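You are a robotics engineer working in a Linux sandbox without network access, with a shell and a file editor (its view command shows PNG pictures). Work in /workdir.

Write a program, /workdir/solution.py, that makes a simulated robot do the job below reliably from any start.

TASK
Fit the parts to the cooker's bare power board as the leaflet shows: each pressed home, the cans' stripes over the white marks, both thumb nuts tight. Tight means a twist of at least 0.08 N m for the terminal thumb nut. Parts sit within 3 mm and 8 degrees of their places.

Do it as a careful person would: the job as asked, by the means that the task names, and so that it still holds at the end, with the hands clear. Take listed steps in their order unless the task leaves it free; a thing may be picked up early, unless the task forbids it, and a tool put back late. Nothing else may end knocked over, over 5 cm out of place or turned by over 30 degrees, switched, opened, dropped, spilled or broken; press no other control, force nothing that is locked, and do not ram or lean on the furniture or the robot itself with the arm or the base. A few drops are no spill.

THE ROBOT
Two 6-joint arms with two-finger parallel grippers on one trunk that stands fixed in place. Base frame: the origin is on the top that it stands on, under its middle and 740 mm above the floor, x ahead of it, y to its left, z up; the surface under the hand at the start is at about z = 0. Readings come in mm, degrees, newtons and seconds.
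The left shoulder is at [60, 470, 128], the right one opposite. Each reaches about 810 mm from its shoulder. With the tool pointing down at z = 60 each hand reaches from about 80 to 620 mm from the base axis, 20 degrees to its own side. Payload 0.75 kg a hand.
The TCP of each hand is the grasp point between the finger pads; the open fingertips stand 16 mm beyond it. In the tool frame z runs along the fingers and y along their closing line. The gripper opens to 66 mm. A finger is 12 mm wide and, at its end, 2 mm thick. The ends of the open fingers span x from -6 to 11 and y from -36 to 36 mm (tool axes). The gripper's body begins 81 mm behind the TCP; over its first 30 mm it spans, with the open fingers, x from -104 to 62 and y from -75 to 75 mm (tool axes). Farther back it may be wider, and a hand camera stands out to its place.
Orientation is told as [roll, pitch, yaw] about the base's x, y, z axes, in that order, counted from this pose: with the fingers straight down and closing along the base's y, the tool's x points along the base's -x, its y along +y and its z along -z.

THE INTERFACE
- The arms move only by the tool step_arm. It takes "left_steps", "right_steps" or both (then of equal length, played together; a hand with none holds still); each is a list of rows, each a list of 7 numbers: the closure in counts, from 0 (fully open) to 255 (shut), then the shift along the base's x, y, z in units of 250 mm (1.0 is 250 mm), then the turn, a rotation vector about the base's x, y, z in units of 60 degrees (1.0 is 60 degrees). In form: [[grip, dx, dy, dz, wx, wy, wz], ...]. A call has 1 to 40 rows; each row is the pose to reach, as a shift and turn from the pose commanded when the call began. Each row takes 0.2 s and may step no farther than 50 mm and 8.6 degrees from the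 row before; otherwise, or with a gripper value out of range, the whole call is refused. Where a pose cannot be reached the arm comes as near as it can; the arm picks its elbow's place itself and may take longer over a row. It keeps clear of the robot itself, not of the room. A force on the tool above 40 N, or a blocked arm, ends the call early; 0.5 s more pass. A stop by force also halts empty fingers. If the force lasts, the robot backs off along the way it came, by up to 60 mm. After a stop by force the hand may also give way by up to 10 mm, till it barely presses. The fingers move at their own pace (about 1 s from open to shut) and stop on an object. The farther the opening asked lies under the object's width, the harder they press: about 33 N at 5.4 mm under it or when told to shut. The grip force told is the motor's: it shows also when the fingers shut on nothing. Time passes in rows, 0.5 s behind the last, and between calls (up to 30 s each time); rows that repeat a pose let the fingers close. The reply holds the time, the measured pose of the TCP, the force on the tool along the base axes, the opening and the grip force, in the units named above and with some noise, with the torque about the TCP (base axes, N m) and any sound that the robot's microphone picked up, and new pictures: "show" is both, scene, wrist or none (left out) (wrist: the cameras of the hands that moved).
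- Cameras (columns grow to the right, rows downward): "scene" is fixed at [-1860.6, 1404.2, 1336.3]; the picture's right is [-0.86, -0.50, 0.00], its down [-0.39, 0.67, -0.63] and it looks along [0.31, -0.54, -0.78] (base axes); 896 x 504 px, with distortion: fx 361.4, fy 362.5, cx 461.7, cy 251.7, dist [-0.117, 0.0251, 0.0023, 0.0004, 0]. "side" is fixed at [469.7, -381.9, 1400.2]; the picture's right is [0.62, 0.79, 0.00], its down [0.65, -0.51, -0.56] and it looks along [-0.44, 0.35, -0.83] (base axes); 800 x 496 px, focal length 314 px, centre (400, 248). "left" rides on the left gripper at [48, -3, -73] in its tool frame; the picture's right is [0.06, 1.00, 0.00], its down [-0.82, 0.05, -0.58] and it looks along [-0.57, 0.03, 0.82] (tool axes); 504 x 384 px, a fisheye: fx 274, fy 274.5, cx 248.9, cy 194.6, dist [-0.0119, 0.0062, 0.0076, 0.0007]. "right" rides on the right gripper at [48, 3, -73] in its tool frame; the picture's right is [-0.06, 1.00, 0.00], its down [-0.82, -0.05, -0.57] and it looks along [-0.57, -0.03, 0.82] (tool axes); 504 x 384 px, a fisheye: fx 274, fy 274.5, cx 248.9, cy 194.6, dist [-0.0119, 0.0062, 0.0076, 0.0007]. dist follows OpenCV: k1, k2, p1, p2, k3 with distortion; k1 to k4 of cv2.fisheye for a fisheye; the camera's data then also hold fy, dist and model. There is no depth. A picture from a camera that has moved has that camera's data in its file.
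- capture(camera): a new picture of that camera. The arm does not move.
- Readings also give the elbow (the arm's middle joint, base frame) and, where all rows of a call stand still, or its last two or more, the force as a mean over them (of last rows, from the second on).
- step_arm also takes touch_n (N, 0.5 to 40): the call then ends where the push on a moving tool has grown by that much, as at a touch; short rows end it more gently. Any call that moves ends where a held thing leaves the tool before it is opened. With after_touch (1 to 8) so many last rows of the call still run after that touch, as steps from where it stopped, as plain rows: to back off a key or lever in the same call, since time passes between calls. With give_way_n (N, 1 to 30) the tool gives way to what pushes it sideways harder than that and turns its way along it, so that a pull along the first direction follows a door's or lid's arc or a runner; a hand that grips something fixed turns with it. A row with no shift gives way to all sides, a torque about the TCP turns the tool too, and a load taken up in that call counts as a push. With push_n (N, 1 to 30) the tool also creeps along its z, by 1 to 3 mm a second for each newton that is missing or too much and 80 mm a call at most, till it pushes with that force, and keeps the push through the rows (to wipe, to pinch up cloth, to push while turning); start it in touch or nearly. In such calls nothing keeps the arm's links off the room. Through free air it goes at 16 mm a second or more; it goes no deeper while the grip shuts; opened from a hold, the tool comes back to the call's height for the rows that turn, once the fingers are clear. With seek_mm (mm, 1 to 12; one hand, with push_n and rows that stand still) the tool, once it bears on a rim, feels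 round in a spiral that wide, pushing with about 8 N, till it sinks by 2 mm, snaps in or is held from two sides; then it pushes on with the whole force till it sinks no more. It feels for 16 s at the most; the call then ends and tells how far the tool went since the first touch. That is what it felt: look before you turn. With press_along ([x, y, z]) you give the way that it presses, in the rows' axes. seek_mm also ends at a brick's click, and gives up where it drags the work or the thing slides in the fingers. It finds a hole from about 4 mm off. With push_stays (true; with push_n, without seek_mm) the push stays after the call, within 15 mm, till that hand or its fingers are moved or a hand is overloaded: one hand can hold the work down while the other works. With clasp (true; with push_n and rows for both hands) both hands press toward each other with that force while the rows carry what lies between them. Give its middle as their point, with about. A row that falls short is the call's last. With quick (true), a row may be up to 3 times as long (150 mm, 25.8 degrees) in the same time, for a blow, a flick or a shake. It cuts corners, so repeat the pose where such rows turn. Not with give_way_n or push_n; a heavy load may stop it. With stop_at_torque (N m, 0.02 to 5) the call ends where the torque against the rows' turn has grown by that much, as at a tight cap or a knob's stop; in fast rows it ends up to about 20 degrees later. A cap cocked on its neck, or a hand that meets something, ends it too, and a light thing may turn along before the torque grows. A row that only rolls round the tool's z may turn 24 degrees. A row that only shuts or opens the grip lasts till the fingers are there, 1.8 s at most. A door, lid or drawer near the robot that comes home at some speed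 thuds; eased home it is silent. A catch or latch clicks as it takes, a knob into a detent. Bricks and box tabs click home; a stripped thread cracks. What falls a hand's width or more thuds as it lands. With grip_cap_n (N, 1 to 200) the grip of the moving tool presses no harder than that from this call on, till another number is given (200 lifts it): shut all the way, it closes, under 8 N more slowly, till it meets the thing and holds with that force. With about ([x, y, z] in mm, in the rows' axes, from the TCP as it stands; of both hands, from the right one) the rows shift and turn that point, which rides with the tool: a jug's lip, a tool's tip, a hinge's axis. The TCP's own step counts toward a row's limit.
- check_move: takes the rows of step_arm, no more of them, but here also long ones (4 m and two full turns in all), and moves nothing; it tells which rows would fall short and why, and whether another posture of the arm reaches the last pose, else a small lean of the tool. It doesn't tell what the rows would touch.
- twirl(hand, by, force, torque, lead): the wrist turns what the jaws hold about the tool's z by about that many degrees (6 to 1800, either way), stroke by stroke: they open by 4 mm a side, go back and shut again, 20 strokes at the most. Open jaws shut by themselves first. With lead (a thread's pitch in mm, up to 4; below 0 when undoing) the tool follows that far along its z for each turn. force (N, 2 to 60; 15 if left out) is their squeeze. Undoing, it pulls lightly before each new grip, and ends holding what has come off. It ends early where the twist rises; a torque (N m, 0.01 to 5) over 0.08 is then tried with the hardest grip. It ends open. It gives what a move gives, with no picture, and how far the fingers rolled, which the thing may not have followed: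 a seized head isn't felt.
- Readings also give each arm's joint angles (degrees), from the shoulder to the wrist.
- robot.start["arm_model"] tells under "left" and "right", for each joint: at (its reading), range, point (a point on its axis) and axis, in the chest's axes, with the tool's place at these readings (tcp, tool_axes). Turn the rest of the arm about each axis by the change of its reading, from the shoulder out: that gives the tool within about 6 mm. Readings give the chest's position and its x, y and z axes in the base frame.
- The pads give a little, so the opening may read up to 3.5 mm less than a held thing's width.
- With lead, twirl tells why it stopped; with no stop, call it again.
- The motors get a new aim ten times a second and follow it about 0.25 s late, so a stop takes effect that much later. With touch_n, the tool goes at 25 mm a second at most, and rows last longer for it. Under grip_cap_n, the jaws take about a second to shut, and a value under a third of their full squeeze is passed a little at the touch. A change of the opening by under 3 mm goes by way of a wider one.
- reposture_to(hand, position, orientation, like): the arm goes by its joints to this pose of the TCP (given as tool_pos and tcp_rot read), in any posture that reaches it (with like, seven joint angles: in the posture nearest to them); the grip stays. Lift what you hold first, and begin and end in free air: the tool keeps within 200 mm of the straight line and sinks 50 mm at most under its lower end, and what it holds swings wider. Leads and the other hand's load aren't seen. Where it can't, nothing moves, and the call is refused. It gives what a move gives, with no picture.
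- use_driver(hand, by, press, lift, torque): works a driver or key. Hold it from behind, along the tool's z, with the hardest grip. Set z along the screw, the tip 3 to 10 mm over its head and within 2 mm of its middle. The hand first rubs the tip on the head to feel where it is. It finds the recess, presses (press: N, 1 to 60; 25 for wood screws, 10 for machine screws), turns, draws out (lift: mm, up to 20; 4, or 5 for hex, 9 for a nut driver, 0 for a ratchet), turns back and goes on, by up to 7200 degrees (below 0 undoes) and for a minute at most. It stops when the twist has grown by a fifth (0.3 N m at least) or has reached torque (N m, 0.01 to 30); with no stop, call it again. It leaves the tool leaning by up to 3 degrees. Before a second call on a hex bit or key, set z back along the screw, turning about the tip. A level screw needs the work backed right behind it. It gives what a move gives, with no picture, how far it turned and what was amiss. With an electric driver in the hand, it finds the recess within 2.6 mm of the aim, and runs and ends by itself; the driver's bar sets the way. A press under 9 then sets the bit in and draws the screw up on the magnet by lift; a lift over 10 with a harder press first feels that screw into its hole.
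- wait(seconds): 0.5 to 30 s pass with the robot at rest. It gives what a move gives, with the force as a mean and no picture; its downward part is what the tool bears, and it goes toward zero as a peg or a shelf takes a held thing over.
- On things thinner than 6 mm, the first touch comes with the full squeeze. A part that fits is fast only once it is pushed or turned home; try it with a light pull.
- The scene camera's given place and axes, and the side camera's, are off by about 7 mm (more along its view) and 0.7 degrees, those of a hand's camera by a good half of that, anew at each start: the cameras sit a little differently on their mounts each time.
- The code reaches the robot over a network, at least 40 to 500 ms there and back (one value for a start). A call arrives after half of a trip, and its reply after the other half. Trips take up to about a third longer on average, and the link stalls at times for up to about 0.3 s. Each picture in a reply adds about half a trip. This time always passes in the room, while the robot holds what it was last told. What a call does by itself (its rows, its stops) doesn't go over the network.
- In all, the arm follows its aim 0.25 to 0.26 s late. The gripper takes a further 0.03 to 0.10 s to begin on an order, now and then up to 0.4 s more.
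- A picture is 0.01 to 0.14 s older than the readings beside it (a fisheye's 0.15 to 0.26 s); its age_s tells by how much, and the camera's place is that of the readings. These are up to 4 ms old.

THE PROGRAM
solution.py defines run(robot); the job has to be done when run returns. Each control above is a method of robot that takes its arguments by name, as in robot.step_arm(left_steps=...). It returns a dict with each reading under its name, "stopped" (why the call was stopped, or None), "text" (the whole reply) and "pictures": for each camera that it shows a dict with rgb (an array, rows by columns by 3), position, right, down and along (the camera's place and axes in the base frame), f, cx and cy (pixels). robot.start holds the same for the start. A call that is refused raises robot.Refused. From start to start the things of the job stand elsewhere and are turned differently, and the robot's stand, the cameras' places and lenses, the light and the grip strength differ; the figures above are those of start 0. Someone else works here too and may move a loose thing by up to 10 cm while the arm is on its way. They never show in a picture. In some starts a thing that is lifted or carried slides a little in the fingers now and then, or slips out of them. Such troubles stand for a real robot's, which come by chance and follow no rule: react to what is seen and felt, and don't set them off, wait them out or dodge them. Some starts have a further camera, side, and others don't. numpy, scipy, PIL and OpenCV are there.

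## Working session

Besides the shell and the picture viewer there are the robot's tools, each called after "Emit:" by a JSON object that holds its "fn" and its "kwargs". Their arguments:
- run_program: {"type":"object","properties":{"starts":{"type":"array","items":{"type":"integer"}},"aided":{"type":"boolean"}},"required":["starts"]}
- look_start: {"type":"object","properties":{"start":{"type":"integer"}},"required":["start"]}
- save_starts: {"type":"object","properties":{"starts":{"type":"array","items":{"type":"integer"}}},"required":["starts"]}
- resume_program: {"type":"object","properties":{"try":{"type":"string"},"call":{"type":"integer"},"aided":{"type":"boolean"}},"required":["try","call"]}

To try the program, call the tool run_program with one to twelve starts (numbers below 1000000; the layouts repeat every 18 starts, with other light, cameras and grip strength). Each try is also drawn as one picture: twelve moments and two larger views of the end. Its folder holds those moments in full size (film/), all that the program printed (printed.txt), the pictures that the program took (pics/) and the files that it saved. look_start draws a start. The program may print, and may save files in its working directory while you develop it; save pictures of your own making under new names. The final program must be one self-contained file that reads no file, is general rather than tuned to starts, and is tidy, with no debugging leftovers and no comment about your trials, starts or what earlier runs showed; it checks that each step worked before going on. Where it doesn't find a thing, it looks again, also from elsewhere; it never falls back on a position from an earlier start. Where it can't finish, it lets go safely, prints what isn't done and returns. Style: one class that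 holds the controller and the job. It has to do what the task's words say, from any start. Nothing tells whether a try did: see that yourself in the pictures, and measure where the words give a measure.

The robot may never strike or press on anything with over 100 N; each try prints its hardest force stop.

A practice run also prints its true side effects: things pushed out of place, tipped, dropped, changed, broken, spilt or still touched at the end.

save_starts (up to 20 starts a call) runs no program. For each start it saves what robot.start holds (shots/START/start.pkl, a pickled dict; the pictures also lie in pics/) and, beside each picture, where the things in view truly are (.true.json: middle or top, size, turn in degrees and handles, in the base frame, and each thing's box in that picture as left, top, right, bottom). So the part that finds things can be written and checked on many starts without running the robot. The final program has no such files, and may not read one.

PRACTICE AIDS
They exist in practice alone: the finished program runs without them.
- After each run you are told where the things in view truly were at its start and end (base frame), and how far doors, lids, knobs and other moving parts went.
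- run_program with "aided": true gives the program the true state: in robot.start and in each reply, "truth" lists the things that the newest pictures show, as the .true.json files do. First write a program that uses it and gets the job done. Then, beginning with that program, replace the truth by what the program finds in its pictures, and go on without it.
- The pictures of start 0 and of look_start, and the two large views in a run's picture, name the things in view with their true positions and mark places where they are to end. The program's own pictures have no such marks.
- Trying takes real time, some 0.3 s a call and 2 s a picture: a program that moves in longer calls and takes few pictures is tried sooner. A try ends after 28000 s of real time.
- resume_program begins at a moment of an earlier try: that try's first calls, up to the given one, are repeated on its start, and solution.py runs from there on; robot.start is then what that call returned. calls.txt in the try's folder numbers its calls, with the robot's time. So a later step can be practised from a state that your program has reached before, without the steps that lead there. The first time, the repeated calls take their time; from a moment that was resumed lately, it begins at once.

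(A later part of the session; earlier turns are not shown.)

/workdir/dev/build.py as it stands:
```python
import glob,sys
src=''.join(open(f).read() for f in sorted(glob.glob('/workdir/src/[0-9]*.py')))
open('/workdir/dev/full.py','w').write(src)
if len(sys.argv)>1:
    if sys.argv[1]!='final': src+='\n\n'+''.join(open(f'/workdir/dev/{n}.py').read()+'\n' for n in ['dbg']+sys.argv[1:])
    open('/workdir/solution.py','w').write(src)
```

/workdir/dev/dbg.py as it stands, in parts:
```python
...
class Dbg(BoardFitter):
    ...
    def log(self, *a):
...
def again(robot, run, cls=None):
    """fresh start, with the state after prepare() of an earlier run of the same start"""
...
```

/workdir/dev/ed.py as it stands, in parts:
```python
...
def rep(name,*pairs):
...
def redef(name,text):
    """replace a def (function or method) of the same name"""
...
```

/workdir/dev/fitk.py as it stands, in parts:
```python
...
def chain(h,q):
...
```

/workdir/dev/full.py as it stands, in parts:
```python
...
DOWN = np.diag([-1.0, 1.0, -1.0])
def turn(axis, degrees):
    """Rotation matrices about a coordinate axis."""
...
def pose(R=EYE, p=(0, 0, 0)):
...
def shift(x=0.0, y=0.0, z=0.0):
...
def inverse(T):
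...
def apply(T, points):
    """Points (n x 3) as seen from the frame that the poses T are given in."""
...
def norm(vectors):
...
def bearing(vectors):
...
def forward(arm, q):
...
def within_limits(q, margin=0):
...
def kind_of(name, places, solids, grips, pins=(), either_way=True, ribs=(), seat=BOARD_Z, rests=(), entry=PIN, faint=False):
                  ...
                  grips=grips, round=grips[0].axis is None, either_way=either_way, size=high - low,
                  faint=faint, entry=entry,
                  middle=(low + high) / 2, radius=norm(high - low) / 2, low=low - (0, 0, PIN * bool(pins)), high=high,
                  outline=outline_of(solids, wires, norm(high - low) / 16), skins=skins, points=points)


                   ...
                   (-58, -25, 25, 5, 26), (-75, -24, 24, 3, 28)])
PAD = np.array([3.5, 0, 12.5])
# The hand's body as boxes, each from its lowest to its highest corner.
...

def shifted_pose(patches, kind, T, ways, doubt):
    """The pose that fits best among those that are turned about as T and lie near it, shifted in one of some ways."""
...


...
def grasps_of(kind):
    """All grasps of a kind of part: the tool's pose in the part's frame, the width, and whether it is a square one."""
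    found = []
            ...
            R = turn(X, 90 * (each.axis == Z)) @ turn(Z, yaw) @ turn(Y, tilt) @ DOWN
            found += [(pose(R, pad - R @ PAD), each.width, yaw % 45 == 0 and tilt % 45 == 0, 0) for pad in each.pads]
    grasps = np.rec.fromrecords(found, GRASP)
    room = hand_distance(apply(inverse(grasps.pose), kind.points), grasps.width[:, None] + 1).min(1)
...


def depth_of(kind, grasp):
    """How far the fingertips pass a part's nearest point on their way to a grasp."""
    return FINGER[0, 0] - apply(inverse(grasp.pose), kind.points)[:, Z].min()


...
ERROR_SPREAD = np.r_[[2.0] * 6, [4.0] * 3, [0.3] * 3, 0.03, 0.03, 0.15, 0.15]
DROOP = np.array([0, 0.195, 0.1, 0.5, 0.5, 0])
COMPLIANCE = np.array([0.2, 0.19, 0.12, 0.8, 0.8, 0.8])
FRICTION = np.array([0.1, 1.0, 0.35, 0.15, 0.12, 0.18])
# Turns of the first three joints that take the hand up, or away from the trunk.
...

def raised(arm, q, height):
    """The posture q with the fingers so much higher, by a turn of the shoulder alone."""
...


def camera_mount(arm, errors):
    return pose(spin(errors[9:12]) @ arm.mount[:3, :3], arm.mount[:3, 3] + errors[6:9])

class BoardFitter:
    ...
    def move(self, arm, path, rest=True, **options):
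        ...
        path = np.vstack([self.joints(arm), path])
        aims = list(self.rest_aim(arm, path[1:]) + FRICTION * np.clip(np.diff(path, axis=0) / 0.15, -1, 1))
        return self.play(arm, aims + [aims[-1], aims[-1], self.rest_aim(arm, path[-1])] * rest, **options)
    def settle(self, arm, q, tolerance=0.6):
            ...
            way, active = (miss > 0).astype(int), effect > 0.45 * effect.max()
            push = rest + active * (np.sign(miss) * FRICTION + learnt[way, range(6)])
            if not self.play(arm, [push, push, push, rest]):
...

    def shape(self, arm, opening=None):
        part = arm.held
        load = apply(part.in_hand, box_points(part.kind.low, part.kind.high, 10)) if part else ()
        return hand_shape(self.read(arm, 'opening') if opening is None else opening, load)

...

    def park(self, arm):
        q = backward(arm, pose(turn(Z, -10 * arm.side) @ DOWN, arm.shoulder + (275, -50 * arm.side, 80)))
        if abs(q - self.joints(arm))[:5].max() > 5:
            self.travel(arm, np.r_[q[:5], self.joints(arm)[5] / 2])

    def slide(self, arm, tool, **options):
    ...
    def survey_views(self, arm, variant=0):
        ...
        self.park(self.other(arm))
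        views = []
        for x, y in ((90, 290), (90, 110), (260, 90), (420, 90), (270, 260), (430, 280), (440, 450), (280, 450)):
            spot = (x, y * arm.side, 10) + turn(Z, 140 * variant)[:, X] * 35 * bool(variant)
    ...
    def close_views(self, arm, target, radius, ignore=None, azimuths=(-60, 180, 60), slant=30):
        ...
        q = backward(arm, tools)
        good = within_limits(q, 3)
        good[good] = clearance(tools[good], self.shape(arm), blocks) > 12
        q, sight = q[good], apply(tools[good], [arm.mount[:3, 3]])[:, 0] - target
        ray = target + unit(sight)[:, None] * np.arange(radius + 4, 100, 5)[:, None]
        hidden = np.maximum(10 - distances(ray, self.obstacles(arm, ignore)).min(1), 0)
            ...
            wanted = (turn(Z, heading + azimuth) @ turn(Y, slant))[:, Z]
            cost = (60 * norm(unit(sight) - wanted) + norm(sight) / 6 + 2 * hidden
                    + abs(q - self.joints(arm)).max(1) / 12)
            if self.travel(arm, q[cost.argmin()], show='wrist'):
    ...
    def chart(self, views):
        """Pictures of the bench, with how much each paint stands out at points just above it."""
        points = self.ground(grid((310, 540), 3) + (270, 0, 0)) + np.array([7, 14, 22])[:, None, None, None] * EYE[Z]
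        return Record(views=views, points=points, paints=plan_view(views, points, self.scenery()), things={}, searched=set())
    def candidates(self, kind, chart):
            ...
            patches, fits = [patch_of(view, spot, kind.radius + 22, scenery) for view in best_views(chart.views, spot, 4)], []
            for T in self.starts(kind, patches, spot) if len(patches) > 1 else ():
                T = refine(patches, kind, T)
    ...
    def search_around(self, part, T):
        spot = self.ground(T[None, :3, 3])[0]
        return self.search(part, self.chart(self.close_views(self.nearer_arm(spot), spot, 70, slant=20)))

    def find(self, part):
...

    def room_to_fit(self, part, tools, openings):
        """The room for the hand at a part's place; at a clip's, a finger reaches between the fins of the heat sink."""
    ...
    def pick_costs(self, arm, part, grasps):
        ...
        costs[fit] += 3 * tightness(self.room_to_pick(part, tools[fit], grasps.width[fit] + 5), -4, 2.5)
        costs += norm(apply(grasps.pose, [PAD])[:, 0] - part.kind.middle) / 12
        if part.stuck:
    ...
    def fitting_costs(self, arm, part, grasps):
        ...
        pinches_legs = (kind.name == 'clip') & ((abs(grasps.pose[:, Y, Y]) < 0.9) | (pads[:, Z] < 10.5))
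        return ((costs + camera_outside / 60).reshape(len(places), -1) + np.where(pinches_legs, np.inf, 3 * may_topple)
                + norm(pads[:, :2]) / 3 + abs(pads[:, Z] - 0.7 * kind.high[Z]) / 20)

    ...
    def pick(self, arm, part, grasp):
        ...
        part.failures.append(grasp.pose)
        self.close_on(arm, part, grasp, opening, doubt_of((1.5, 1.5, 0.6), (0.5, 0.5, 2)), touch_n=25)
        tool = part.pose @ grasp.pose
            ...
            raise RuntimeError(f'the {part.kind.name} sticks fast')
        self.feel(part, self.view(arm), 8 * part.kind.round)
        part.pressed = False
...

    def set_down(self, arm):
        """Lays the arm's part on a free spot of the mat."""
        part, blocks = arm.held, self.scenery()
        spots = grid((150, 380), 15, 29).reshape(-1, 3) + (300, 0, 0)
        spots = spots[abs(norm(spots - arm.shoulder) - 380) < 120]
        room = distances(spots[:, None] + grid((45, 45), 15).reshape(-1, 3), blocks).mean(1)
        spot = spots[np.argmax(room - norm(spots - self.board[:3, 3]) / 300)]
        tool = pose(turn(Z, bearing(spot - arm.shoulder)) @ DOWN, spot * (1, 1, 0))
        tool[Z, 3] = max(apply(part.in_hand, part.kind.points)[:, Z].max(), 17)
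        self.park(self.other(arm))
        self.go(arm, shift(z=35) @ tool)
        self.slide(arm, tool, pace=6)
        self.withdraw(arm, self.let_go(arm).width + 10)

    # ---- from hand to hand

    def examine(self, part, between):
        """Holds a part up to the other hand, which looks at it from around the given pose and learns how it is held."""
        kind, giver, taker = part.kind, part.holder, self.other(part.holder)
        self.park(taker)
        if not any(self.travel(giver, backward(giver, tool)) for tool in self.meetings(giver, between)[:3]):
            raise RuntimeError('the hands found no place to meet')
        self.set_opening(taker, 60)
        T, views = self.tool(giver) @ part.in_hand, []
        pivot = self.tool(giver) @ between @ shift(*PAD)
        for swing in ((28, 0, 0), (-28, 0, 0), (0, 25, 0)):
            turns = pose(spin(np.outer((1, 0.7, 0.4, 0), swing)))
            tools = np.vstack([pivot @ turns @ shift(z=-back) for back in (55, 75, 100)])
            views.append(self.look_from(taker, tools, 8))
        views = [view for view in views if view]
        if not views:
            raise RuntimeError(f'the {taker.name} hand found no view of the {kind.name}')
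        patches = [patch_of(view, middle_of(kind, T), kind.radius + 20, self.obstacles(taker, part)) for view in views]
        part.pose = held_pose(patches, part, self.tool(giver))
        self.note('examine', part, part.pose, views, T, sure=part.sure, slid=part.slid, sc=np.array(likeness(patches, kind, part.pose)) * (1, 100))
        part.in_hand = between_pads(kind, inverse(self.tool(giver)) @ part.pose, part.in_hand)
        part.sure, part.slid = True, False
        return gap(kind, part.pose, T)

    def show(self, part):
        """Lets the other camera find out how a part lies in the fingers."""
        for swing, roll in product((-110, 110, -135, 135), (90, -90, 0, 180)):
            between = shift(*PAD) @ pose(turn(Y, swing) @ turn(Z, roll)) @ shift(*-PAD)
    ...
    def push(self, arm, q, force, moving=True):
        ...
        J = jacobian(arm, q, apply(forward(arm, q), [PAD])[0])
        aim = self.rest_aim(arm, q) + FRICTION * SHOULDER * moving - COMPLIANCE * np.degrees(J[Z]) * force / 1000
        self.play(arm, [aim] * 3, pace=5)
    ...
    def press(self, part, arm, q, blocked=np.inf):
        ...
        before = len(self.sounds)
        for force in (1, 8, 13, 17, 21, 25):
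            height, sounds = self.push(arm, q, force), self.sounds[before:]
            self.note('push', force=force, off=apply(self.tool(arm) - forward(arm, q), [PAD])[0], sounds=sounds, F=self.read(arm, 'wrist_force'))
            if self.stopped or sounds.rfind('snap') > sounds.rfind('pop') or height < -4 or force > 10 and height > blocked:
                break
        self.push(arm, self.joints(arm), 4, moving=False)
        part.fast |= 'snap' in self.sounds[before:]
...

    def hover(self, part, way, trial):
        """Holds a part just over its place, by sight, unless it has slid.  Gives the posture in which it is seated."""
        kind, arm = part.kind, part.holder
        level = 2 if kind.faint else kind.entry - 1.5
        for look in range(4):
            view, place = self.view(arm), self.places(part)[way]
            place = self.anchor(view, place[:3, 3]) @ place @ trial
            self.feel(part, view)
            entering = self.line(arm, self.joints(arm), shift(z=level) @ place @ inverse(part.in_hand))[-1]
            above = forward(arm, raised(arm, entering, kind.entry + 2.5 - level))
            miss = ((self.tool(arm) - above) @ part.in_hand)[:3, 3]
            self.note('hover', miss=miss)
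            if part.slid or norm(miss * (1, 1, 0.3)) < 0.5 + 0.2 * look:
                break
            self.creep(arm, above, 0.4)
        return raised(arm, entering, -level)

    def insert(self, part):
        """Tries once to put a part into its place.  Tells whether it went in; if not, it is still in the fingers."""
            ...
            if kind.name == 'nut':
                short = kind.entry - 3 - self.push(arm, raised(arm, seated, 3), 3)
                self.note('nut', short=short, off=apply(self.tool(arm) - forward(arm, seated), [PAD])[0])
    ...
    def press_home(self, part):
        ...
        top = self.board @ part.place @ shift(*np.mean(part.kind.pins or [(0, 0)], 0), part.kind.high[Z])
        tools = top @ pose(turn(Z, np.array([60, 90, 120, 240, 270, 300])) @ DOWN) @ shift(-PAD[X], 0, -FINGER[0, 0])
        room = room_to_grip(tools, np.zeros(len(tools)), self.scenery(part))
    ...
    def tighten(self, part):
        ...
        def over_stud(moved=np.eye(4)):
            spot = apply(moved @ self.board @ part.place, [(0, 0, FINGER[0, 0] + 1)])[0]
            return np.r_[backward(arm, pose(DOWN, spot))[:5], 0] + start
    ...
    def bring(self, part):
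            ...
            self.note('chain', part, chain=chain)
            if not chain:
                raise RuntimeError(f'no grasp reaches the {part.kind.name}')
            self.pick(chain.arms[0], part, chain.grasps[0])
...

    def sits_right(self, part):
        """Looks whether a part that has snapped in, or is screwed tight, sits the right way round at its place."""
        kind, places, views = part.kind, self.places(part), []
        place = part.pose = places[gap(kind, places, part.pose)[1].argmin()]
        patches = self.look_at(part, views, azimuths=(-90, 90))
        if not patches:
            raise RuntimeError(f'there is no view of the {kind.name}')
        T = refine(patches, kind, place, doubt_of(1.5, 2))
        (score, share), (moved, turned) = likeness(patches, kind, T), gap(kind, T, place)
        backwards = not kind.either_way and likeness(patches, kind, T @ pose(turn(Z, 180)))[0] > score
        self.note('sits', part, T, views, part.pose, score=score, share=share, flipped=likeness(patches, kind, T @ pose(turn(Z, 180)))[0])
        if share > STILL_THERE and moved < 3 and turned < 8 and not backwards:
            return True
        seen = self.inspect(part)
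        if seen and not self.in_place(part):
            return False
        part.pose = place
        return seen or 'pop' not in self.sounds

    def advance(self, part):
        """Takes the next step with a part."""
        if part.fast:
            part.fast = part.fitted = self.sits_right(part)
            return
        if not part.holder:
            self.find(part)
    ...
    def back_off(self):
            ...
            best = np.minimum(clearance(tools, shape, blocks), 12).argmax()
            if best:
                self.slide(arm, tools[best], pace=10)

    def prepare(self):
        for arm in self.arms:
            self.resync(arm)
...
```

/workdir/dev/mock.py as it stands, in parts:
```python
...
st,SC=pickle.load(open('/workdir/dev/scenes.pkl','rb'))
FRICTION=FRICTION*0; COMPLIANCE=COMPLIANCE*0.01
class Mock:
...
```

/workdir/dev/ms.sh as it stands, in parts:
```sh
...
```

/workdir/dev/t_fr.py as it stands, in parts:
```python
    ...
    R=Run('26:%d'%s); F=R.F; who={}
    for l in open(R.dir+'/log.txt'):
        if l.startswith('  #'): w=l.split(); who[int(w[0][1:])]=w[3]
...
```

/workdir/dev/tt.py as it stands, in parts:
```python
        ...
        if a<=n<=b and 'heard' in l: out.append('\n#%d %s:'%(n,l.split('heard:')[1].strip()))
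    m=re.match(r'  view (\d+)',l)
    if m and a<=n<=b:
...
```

```bash
cd /workdir/dev; f=../runs/026_start73/log.txt; awk '/^n85 /,/^n86 /' $f | grep view | cut -c1-120; cat > t_a.py <<'E'
from nv import *
import re
R=Run('26:73'); F=R.F; n,p,V0=R.at(85)
L=open(R.dir+'/log.txt').read(); seg=L[L.index('\nn85 '):L.index('\nn86 ')]; V=[R.view(int(i)) for i in re.findall(r'  view (\d+)',seg)]
seg=L[L.index('\nn86 '):L.index('\nn87 ')]; V2=best_views([R.view(int(i)) for i in re.findall(r'  view (\d+)',seg)],np.array([8,288,12.]),3)
ims=[cv2.resize(np.ascontiguousarray(v.rgb[...,::-1]),None,fx=.6,fy=.6) for v in V0[:2]+V+V2]
sheet(ims,4,'/tmp/o2.png')
E
timeout 100 python3 t_a.py; sed -n '/^def plan_view/,/^def [a-z_]*(.*):$/p;/^def best_views/,+8p' ../src/35_parts.py; ./M 26:73 353 358 . xxx | cut -c1-150
```

```text
  #190 546s l search_around/close_views/travel [18.1, 279.5, 98.8] [25.6, 26.9, -90.3] F [1.7, 0.7, -2.7] op 0.0 25.5 qu
  view 124 left heat sink
  #191 549s l search_around/close_views/travel [14.8, 331.6, 133.9] [17.2, 20.2, -146.4] F [2.0, 1.0, 0.6] op 0.0 25.8 q
  view 125 left heat sink
  #192 551s l search_around/close_views/travel [63.2, 273.0, 101.9] [-24.0, 12.6, -154.0] F [-0.4, 7.9, -4.0] op 0.0 25.
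  view 126 left heat sink
def plan_view(views, points, scenery):
    """For each paint, how much it stands out at some points in the views, the steep views counting most."""
    total, weights = np.zeros((len(PAINTS),) + points.shape[:-1], np.float32), 0.02
    for view in views:
        centre = on_level(view, view.lens.centre * (1, 0.8), BOARD_Z + 5)
        patch = patch_of(view, centre, 1.2 * norm(centre - view.pose[:3, 3]), scenery, 2)
        sight = unit(points - patch.eye)
        ahead = sight @ patch.axes[:, Z] > 0.4
        pixels = np.where(ahead[..., None], on_patch(patch, points), 0)
        weight = sample(patch.free, pixels) * sight[..., Z] ** 6
        total += weight * np.array([sample(np.maximum(evidence, 0), pixels) for evidence in patch.evidence])
        weights += weight
    return total / weights


def best_views(views, spot, count):
def best_views(views, spot, count):
    """The views that show a spot best."""
    def merit(view):
        around = spot + grid((12, 12), 6)
        return sample(view.free, project(view, around)).mean() ** 2 / norm(view.pose[:3, 3] - spot)
    return [view for view in sorted(views, key=merit, reverse=True)[:count] if merit(view) > 0.0005]


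def find_leaflet(views, plank):
n353 again d[0.2 -0.4 -0.1] r[0 0 0] T[-1 2 0] tilt 0 sc=35 sh=0.70
n354 chain L 0.6 (w12 t0 p[0 0 13]) picktilt 1
n355 pregrasp d[-0.2 -0.1 -0.1] r[0 0 -1] T[-1 2 1] tilt 0 sh=0.65 opening=26.00
n356 TROUBLE why=the left hand missed the clip
n357 anchor match=0.93 area=11831 way=[0.4 0.2 -0.2] yaw=0.08
n358 anchor match=0.93 area=4760 way=[0.2 0.4 -0.1] yaw=-0.11
```

View /tmp/o2.png

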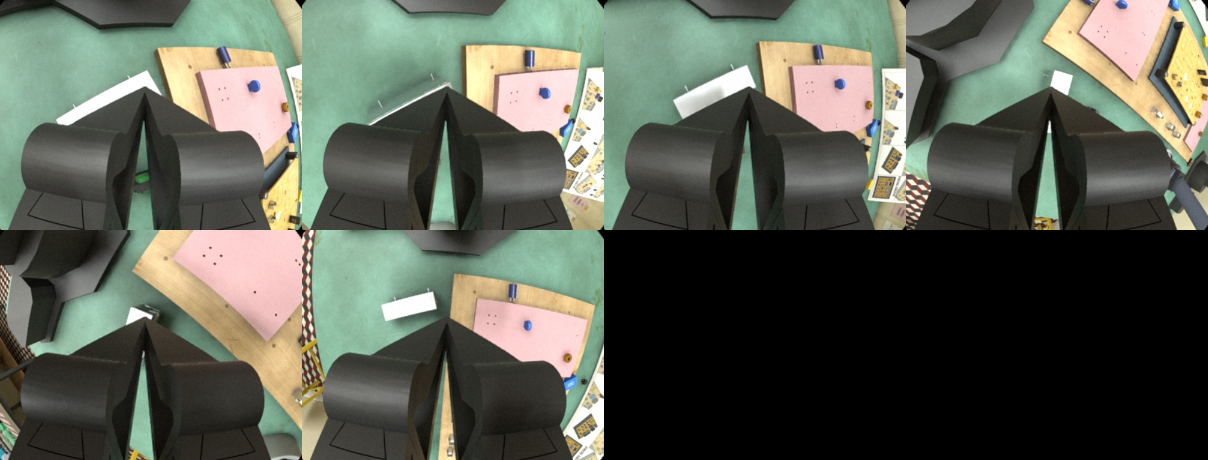

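```bash
cd /workdir/dev; cp -r ../src /tmp/src_c9; cat > p1.py <<'E'
from ed import *
rep('50',"""DROOP = np.array([0, 0.195, 0.1, 0.5, 0.5, 0])""","""DROOP = np.array([0, 0.17, 0.085, 0.5, 0.3, 0])""",
"""FRICTION = np.array([0.1, 1.0, 0.35, 0.15, 0.12, 0.18])""","""FRICTION = np.array([0.12, 0.42, 0.38, 0.15, 0.13, 0.18])""",
"""def raised(arm, q, height):""",'''def friction(arm, q):
    """How far each joint trails its command; the shoulder the farther, the more it bears."""
    return FRICTION * (1 + 0.19 * SHOULDER * abs(weight_torques(arm, q)))


def raised(arm, q, height):''',
"""+ FRICTION * np.clip(np.diff""","""+ friction(arm, path[1:]) * np.clip(np.diff""",
"""np.sign(miss) * FRICTION + learnt""","""np.sign(miss) * friction(arm, q) + learnt""",
"""    def shape(self, arm, opening=None):""","""    def shape(self, arm):""",
"""hand_shape(self.read(arm, 'opening') if opening is None else opening, load)""","""hand_shape(max(self.read(arm, 'opening'), 66 * (1 - arm.grip / 255)), load)""",
"""    def park(self, arm):
""",'''    def park(self, arm):
        """Takes the hand out of the way; if it is empty, it opens with its next move."""
''',
"""        if abs(q - self.joints(arm))[:5].max() > 5:
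            self.travel(arm, np.r_[q[:5], self.joints(arm)[5] / 2])
""","""        there = abs(q - self.joints(arm))[:5].max() < 5 or self.travel(arm, np.r_[q[:5], self.joints(arm)[5] / 2])
        if there and not arm.held:
            arm.grip = 0
""",
"""        views = []
        for x, y in ((90, 290), (90, 110), (260, 90), (420, 90), (270, 260), (430, 280), (440, 450), (280, 450)):""",
"""        views, spots = [], [(90, 290), (90, 110), (260, 90), (420, 90), (270, 260), (430, 280), (440, 450), (280, 450)]
        for x, y in [(-50, 130), (-50, 280)] * bool(variant) + spots:""",
"""        good = within_limits(q, 3)
        good[good] = clearance(tools[good], self.shape(arm), blocks) > 12
        q, sight = q[good], apply(tools[good], [arm.mount[:3, 3]])[:, 0] - target
""","""        q, tools = q[within_limits(q, 3)], tools[within_limits(q, 3)]
        room = clearance(tools, self.shape(arm), blocks)
        good = room > 12
        q, room, sight = q[good], room[good], apply(tools[good], [arm.mount[:3, 3]])[:, 0] - target
""",
"""+ norm(sight) / 6 + 2 * hidden
""","""+ norm(sight) / 6 + 2 * hidden + np.maximum(22 - room, 0)
""")
rep('55',"""grid((310, 540), 3) + (270, 0, 0)""","""grid((354, 540), 3) + (226, 0, 0)""",
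"""if len(patches) > 1 else ():""","""if patches else ():""",
"""        spot = self.ground(T[None, :3, 3])[0]
""","""        spot = self.ground(T[None, :3, 3])[0]
        self.park(self.nearer_arm(spot))
""")
rep('40',"""            found += [(pose(R, pad - R @ PAD), each.width, yaw % 45 == 0 and tilt % 45 == 0, 0) for pad in each.pads]
""","""            levers = norm(np.cross(each.pads - kind.middle, R[:, Y]))
            found += [(pose(R, pad - R @ PAD), each.width, yaw % 45 == 0 and tilt % 45 == 0, (lever / 17) ** 4)
                      for pad, lever in zip(each.pads, levers)]
""",
'''"""All grasps of a kind of part: the tool's pose in the part's frame, the width, and whether it is a square one."""''',
'''"""All grasps of a kind: the tool's pose in the part's frame, the width, whether it is square, and a cost for swinging."""''')
rep('58',"""        costs += norm(apply(grasps.pose, [PAD])[:, 0] - part.kind.middle) / 12""","""        costs += grasps.cost + norm(apply(grasps.pose, [PAD])[:, 0] - part.kind.middle) / 12""",
"""        return ((costs + camera_outside / 60).reshape(len(places), -1) + np.where(pinches_legs, np.inf, 3 * may_topple)
                + norm""","""        hides_stripe = kind.striped * np.clip(grasps.pose[:, X, X] + 0.7, 0, 0.7)
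        return ((costs + camera_outside / 60).reshape(len(places), -1) + np.where(pinches_legs, np.inf, 3 * may_topple)
                + 25 * hides_stripe + norm""")
rep('20',"""                  faint=faint, entry=entry,
""","""                  faint=faint, entry=entry, striped=grips[0].axis is None and not either_way,
""")
rep('35',"""def shifted_pose(""",'''def twisted_pose(patches, kind, T):
    """A round part's pose, turned about its axis as fits best."""
    yaws = np.arange(-45, 46, 9)
    fits = [refine(patches, kind, start, doubt_of(0.3, (0.5, 0.5, 8), T)) for start in T @ pose(turn(Z, yaws))]
    return fits[np.argmax([likeness(patches, kind, fit)[0] for fit in fits] - abs(yaws) / 30)]


def shifted_pose(''')
redef('60','''    def feel(self, part, view, just_taken=True):
        """Corrects how a part lies in the fingers from their own camera, and notes whether it seems to have slid."""
        kind, tool = part.kind, view.pose @ inverse(view.mount)
        T = tool @ part.in_hand
        patches = [patch_of(view, middle_of(kind, T), kind.radius + 20, self.obstacles(view.arm))]
        doubt = (doubt_of((1.2, 1.5, 0.05), 0, patches[0].axes) + doubt_of(0, (0, 0, 8 * kind.striped), T)
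                 + doubt_of(0, (1, 3, 2) if just_taken and not kind.faint else (0.5, 1, 1), tool))
        fits = [refine(patches, kind, tool @ slip @ part.in_hand, doubt) for slip in SLIPS]
        scores, shares = np.array([likeness(patches, kind, fit) for fit in fits]).T
        best = np.argmax(np.where((scores > scores[0] + 5 + 0.1 * abs(scores[0])) & (shares > shares[0] + 0.05), scores, -np.inf))
        seen = twisted_pose(patches, kind, fits[best]) if kind.striped and part.in_hand[X, X] < -0.4 else fits[best]
        moved, turned = gap(kind, fits[best], T)
        self.note('feel', part, seen, [view], T, best=best, score=scores[best], share=shares[best])
        part.slid = moved > 2.2 or turned > 6 + 7 * kind.striped or shares[best] < part.faintest
        part.in_hand, part.faintest = inverse(tool) @ seen, min(0.6 * shares[best], STILL_THERE)
''')
rep('60',"self.feel(part, self.view(arm), 8 * part.kind.round)","self.feel(part, self.view(arm))",
"doubt_of((1.5, 1.5, 0.6), (0.5, 0.5, 2))","doubt_of((1.5, 1.5, 1.1), (0.5, 0.5, 2))",
"FRICTION * SHOULDER * moving","friction(arm, q) * SHOULDER * moving",
"for force in (1, 8, 13, 17, 21, 25):","for force in (-2, 5, 10, 14, 18, 22):",
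"force > 10 and height > blocked","force > 8 and height > blocked",
"self.push(arm, self.joints(arm), 4, moving=False)","self.push(arm, self.joints(arm), 2, moving=False)",
"self.push(arm, raised(arm, seated, 3), 3)","self.push(arm, raised(arm, seated, 3), 1)",
"""        for swing, roll in product((-110, 110, -135, 135), (90, -90, 0, 180)):""",
"""        swings = (-150, 150) * bool(part.kind.round and part.kind.pins) + (-110, 110, -135, 135)
        for swing, roll in product(swings, (90, -90, 0, 180)):""",
"""        self.note('examine',""","""        if kind.round and kind.pins and (inverse(T) @ views[-1].pose)[Z, 3] < -70:
            part.pose = twisted_pose(patches, kind, part.pose)
        self.note('examine',""")
redef('60','''    def hover(self, part, way, trial):
        """Holds a part just over its place, by sight, unless it has slid.  Gives the posture in which it is seated."""
        kind, arm = part.kind, part.holder
        level = 2 if kind.faint else kind.entry - 1.5
        tips = [(x, y, -PIN) for x, y in kind.pins] or [(x * (not kind.round), 0, 0) for x in (-5, 5)]
        for look in range(4):
            view, place = self.view(arm), self.places(part)[way]
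            place = shift(z=level) @ self.anchor(view, place[:3, 3]) @ place @ trial
            self.feel(part, view, just_taken=False)
            entering = self.line(arm, self.joints(arm), place @ inverse(part.in_hand))[-1]
            above = forward(arm, raised(arm, entering, kind.entry + 2.5 - level))
            miss = apply((self.tool(arm) - above) @ part.in_hand, tips)
            self.note('hover', miss=miss.mean(0))
            if part.slid or norm(miss * (1, 1, 0.3)).max() < 0.55 + 0.2 * look:
                break
            self.creep(arm, above, 0.4)
        return raised(arm, steered(arm, self.joints(arm), apply(part.in_hand, tips), apply(place, tips)), -level)
''')
rep('50',"""def camera_mount(""",'''def steered(arm, q, points, targets):
    """The posture q changed so that points of the tool meet their targets, by the joints that follow best."""
    for _ in range(3):
        spots = apply(forward(arm, q), points)
        J = np.vstack([jacobian(arm, q, spot)[:3] for spot in spots]) * (1, 1, 0, 0, 1, 1)
        q = q + np.linalg.solve(J.T @ J + 0.02 * np.eye(6), J.T @ (targets - spots).ravel())
    return q


def camera_mount(''')
redef('60','''    def set_down(self, arm):
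        """Lays the arm's part on a free spot of the mat."""
        part, blocks = arm.held, self.scenery()
        spots = grid((150, 380), 15, 29).reshape(-1, 3) + (300, 0, 0)
        spots = spots[abs(norm(spots - arm.shoulder) - 360) < 140]
        tools = pose(turn(Z, bearing(spots - arm.shoulder)) @ DOWN, spots)
        tools[:, Z, 3] = max(apply(part.in_hand, part.kind.points)[:, Z].max(), 17)
        room = distances(spots[:, None] + grid((45, 45), 15).reshape(-1, 3), blocks).mean(1)
        room += clearance(shift(z=30) @ tools, self.shape(arm), blocks) + distances(apply(tools, BODY_POINTS), blocks).min(1)
        tool = tools[np.argmax(room - norm(spots - self.board[:3, 3]) / 300)]
        self.park(self.other(arm))
        self.go(arm, shift(z=35) @ tool)
        self.slide(arm, tool, pace=6)
        self.withdraw(arm, self.let_go(arm).width + 10)

    def nudge(self, part):
        """Pushes a fallen part a little way toward free ground with the shut fingertips.  Tells whether it could."""
        arm, blocks = self.nearer_arm(part.pose[:3, 3]), self.scenery(part)
        points, middle = apply(part.pose, part.kind.skins[1].points), middle_of(part.kind, part.pose)
        low, high = points[:, Z].min(), points[:, Z].max()
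        around, strokes, costs = [b for b in blocks if b.high[Z] > low + 4], [], []
        for heading in range(0, 360, 20):
            way = turn(Z, heading)[:, X]
            room = min(distances(points + 12 * way, around).min(), 15)
            for z, lean, roll in product(np.linspace(high - 1.5, low + 4, 5), (0, 25, -25), (0, 90, 180, 270)):
                touch = ((middle - points) @ way + (points[:, Z] - z) / 2)[points[:, Z] > z - 1.5].max() + (2 if roll % 180 else 5)
                tips = np.r_[middle[:2], z] + np.outer((-5 - touch, 14 - touch), way)
                strokes.append(pose(turn(Z, heading) @ turn(Y, lean) @ turn(Z, roll) @ DOWN, tips) @ shift(*-TIP))
                costs.append((z - low) / 8 + abs(lean) / 25 + 2 * (roll % 180 == 0) - room if room > 5 else np.inf)
        for tools in np.swapaxes(strokes, 0, 1):
            costs = costs + posture_costs(arm, tools, 30) + tightness(room_to_grip(tools, np.zeros(len(tools)), blocks), -1, 2) / 3
        if part.pose[Z, Z] > 0.9 and low > 8 or np.isinf(costs.min()):
            return False
        start, end = shift(z=-1.5) @ strokes[costs.argmin()]
        self.note('nudge', part, start=apply(start, [TIP])[0], end=apply(end, [TIP])[0], middle=middle, tilt=tilt_of(start), cost=costs.min())
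        self.park(self.other(arm))
        self.set_opening(arm, 0)
        self.go(arm, start @ shift(z=-35))
        self.creep(arm, start @ shift(z=-8), 1.2)
        self.slide(arm, start, pace=5)
        self.slide(arm, end, pace=2)
        self.withdraw(arm, 0)
        self.park(arm)
        part.pose, part.share, part.failures = shift(*(end - start)[:3, 3] / 2) @ part.pose, None, []
        return True
''')
rep('25',"PAD = np.array([3.5, 0, 12.5])","PAD, TIP = np.array([(3.5, 0, 12.5), (3.5, 0, 16)])")
rep('60',"@ shift(-PAD[X], 0, -FINGER[0, 0])","@ shift(*-TIP)","[(0, 0, FINGER[0, 0] + 1)]","[(0, 0, TIP[Z] + 1)]")
rep('40',"return FINGER[0, 0] - apply","return TIP[Z] - apply")
rep('70',"""            if not chain:
                raise""","""            if (not chain or part.failures and self.cramped(part, chain.grasps[0])) and self.nudge(part):
                return
            if not chain:
                raise""",
"""            if best:
                self.slide(arm, tools[best], pace=10)
""","""            if best:
                self.slide(arm, tools[best], pace=10)
            if self.read(arm, 'opening') < 1.5:
                self.set_opening(arm, 30)
""")
rep('58',"""    def room_to_fit(""",'''    def cramped(self, part, grasp):
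        return self.room_to_pick(part, part.pose @ grasp.pose[None], np.array([grasp.width + 5]))[0] < 0

    def room_to_fit(''')
redef('70','''    def sits_right(self, part):
        """Looks whether a part that has snapped in, or is screwed tight, sits the right way round at its place."""
        kind, places, views = part.kind, self.places(part), []
        place = part.pose = places[gap(kind, places, part.pose)[1].argmin()]
        for azimuths in ((-90, 90), (-135, 135)):
            patches = self.look_at(part, views, azimuths=azimuths)
            if not patches:
                raise RuntimeError(f'there is no view of the {kind.name}')
            T = refine(patches, kind, place, doubt_of(1.5, (2, 2, 2 + 4 * kind.striped)))
            # A round part that has only one pin in its hole stands a little to one side.
            askew = kind.round and kind.pins and abs((inverse(place) @ middle_pose(kind, T))[Y, 3]) > 0.6
            if not askew:
                break
        (score, share), (moved, turned) = likeness(patches, kind, T), gap(kind, T, place)
        backwards = not kind.either_way and likeness(patches, kind, T @ pose(turn(Z, 180)))[0] > score
        self.note('sits', part, T, views, part.pose, score=score, share=share, flipped=likeness(patches, kind, T @ pose(turn(Z, 180)))[0])
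        if share > STILL_THERE and moved < 3 and not backwards and (askew or turned < 8):
            part.pressed = True
            return not askew
        seen = self.inspect(part)
        if seen and not self.in_place(part):
            return False
        part.pose = place
        return seen or 'pop' not in self.sounds
'''.replace("(inverse(place) @ middle_pose(kind, T))[Y, 3]","(middle_of(kind, T) - place[:3, 3]) @ place[:3, Y]"))
E
python3 p1.py; python3 build.py; grep -n "def gap" -A8 ../src/*.py | cut -c1-170; cat > t_a.py <<'E'
from nv import *
from multiprocessing import Pool
def job(s):
    R=Run(s); F=R.F; out=[]
    for nn,n in R.N.items():
        if n.what=='sits' and n.part in (10,11,12,13):
            _,p,V=R.at(nn); kind=p.kind
            for v in V: v.pose=inverse(F.anchor(v,middle_of(kind,p.pose)))@v.pose
            P=[patch_of(v,middle_of(kind,p.pose),kind.radius+22,F.scenery(p)) for v in V]
            T=refine(P,kind,p.pose,doubt_of(1.5,(2,2,2+4*kind.striped)))
            out.append('%.1f/%.0f'%((middle_of(kind,T)-p.pose[:3,3])@p.pose[:3,1],gap(kind,T,p.pose)[1]))
    return s+' '+' '.join(out)
print(' | '.join(Pool(2).map(job,['26:%d'%s for s in range(72,81)])))
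R=Run('26:74'); F=R.F
for nn in (79,706,764):
    _,p,_=R.at(nn)
    def note(w,part,**k): print(nn,k); raise StopIteration
    F.note=note; t=time.time()
    try: print(nn,F.nudge(p))
    except StopIteration: print('%.1fs'%(time.time()-t))
for a in F.arms: print([len(F.meetings(a,shift(*PAD)@pose(turn(Y,s)@turn(Z,r))@shift(*-PAD))) for s in (-150,150) for r in (90,-90,0,180)])
E
timeout 500 python3 t_a.py
```

```text
../src/35_parts.py:228:def gap(kind, A, B):
../src/35_parts.py-229-    """How far apart the middles of two poses of a part are, and the angle between the poses."""
../src/35_parts.py-230-    return norm(middle_of(kind, A) - middle_of(kind, B)), norm(spin_vector(A[..., :3, :3] @ B[:3, :3].T))
../src/35_parts.py-231-
../src/35_parts.py-232-
../src/35_parts.py-233-def best_pose(patches, kind, starts, penalty=lambda T: 0):
../src/35_parts.py-234-    """The pose that fits best, sought from some starts; its score; and its lead over all unlike poses."""
../src/35_parts.py-235-    def ranked(poses):
../src/35_parts.py-236-        return sorted(((T, likeness(patches, kind, T)[0] - penalty(T)) for T in poses), key=lambda fit: -fit[1])
26:72 -0.1/1 -0.1/1 -0.2/2 0.2/1 | 26:73 -0.0/1 0.0/1 -0.1/2 | 26:74 -0.2/1 0.0/1 -0.1/3 0.2/1 | 26:75 -0.1/1 -0.1/2 -0.0/0 0.1/1 | 26:76 -0.0/1 0.0/1 -0.0/1 0.3/2 | 26:77 -1.0/2 0.1/2 0.3/2 -0.1/1 | 26:78 -0.1/1 -0.1/1 0.1/2 0.3/2 | 26:79 0.2/2 1.1/17 -0.2/3 0.1/1 | 26:80 0.1/0 0.2/1 0.1/0 -0.1/1
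79 {'start': array([443.4, 183.7,   2.3]), 'end': array([440.1, 165. ,   2.3]), 'middle': array([433.6, 127.8,  18.3]), 'tilt': np.float64(0.0), 'cost': np.float64(-4.58588897040853)}
1.1s
706 {'start': array([119.5, 159.8,  10.6]), 'end': array([100.5, 159.8,  10.6]), 'middle': array([107.6, 159.8,   6.8]), 'tilt': np.float64(0.0), 'cost': np.float64(-12.182554029210495)}
1.1s
764 {'start': array([ 124.7, -274.2,    7.8]), 'end': array([ 106.8, -267.7,    7.8]), 'middle': array([ 108.6, -268.3,    6.3]), 'tilt': np.float64(0.0), 'cost': np.float64(-9.563303016785138)}
1.0s
[24, 6, 11, 6, 10, 18, 10, 22]
[1, 14, 11, 5, 17, 9, 9, 20]
```

```bash
cd /workdir/dev; cat e8.py | head -30; cat e0.py; cat > e8.py <<'E'
def run(robot):
    F = again(robot, 26); s = F.number
    for i in {73: (2, 13), 74: (2, 11, 12), 75: (10,), 76: (9,), 77: (10,), 78: (13,), 79: (11,), 80: (10, 11)}[s]:
        if s in (77, 79):
            old = list(TRIALS); TRIALS[:3] = [(0, 0, 19 if s == 77 else 27), (0, 0, -17 if s == 77 else -25), (0, 0, 14 if s == 77 else 20)]
            sr = F.sits_right
            def once(part):
                TRIALS[:] = old; F.sits_right = sr; ok = sr(part); F.log('! first verdict', ok); part.misses = 0; part.pressed = True; return False
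            F.sits_right = once
        F.fit(F.parts[i])
    for a in F.arms: F.finish(a)
E
python3 - <<'E'
from ed import *
rep('60',"np.linspace(high - 1.5, low + 4, 5)","np.linspace(high - 1.5, low + 5.5, 5)")
E
sed -i 's/^FRICTION=FRICTION\*0/FRICTION=FRICTION*0/' mock.py; python3 build.py; python3 build.py e8; timeout 400 python3 mock.py "range(26,28)" "range(18)" fast 2>&1 | tail -5 | cut -c1-250; bash ms.sh ../runs/m_start2[67]/log.txt | cut -c1-200 | tail
```

```text
def run(robot):
    F = again(robot, 20); part = F.parts[2] if F.number == 46 else [p for p in F.parts[11:13] if in_foam(p.pose)][0]; kind = part.kind
    for k in range(3):
        try:
            F.find(part); part.stuck |= F.wedged(part); grasps = grasps_of(part.kind)
            chain = F.plan(part, [(arm, cheapest(grasps, F.pick_costs(arm, part, grasps), 400)) for arm in F.arms])
            F.note('chain', part, chain=chain, stuck=part.stuck)
            F.pick(chain.arms[0], part, chain.grasps[0]); F.log('FREE', part.slid); F.show(part); break
        except RuntimeError as e: F.log('TROUBLE', e); F.back_off()
def run(robot):
    F = Dbg(robot); F.prepare()
    for part in F.parts:
        if F.reply['clock'] < 3900: F.fit(part)
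    for arm in F.arms: F.finish(arm)
m_start26: 
m_start27: 
```

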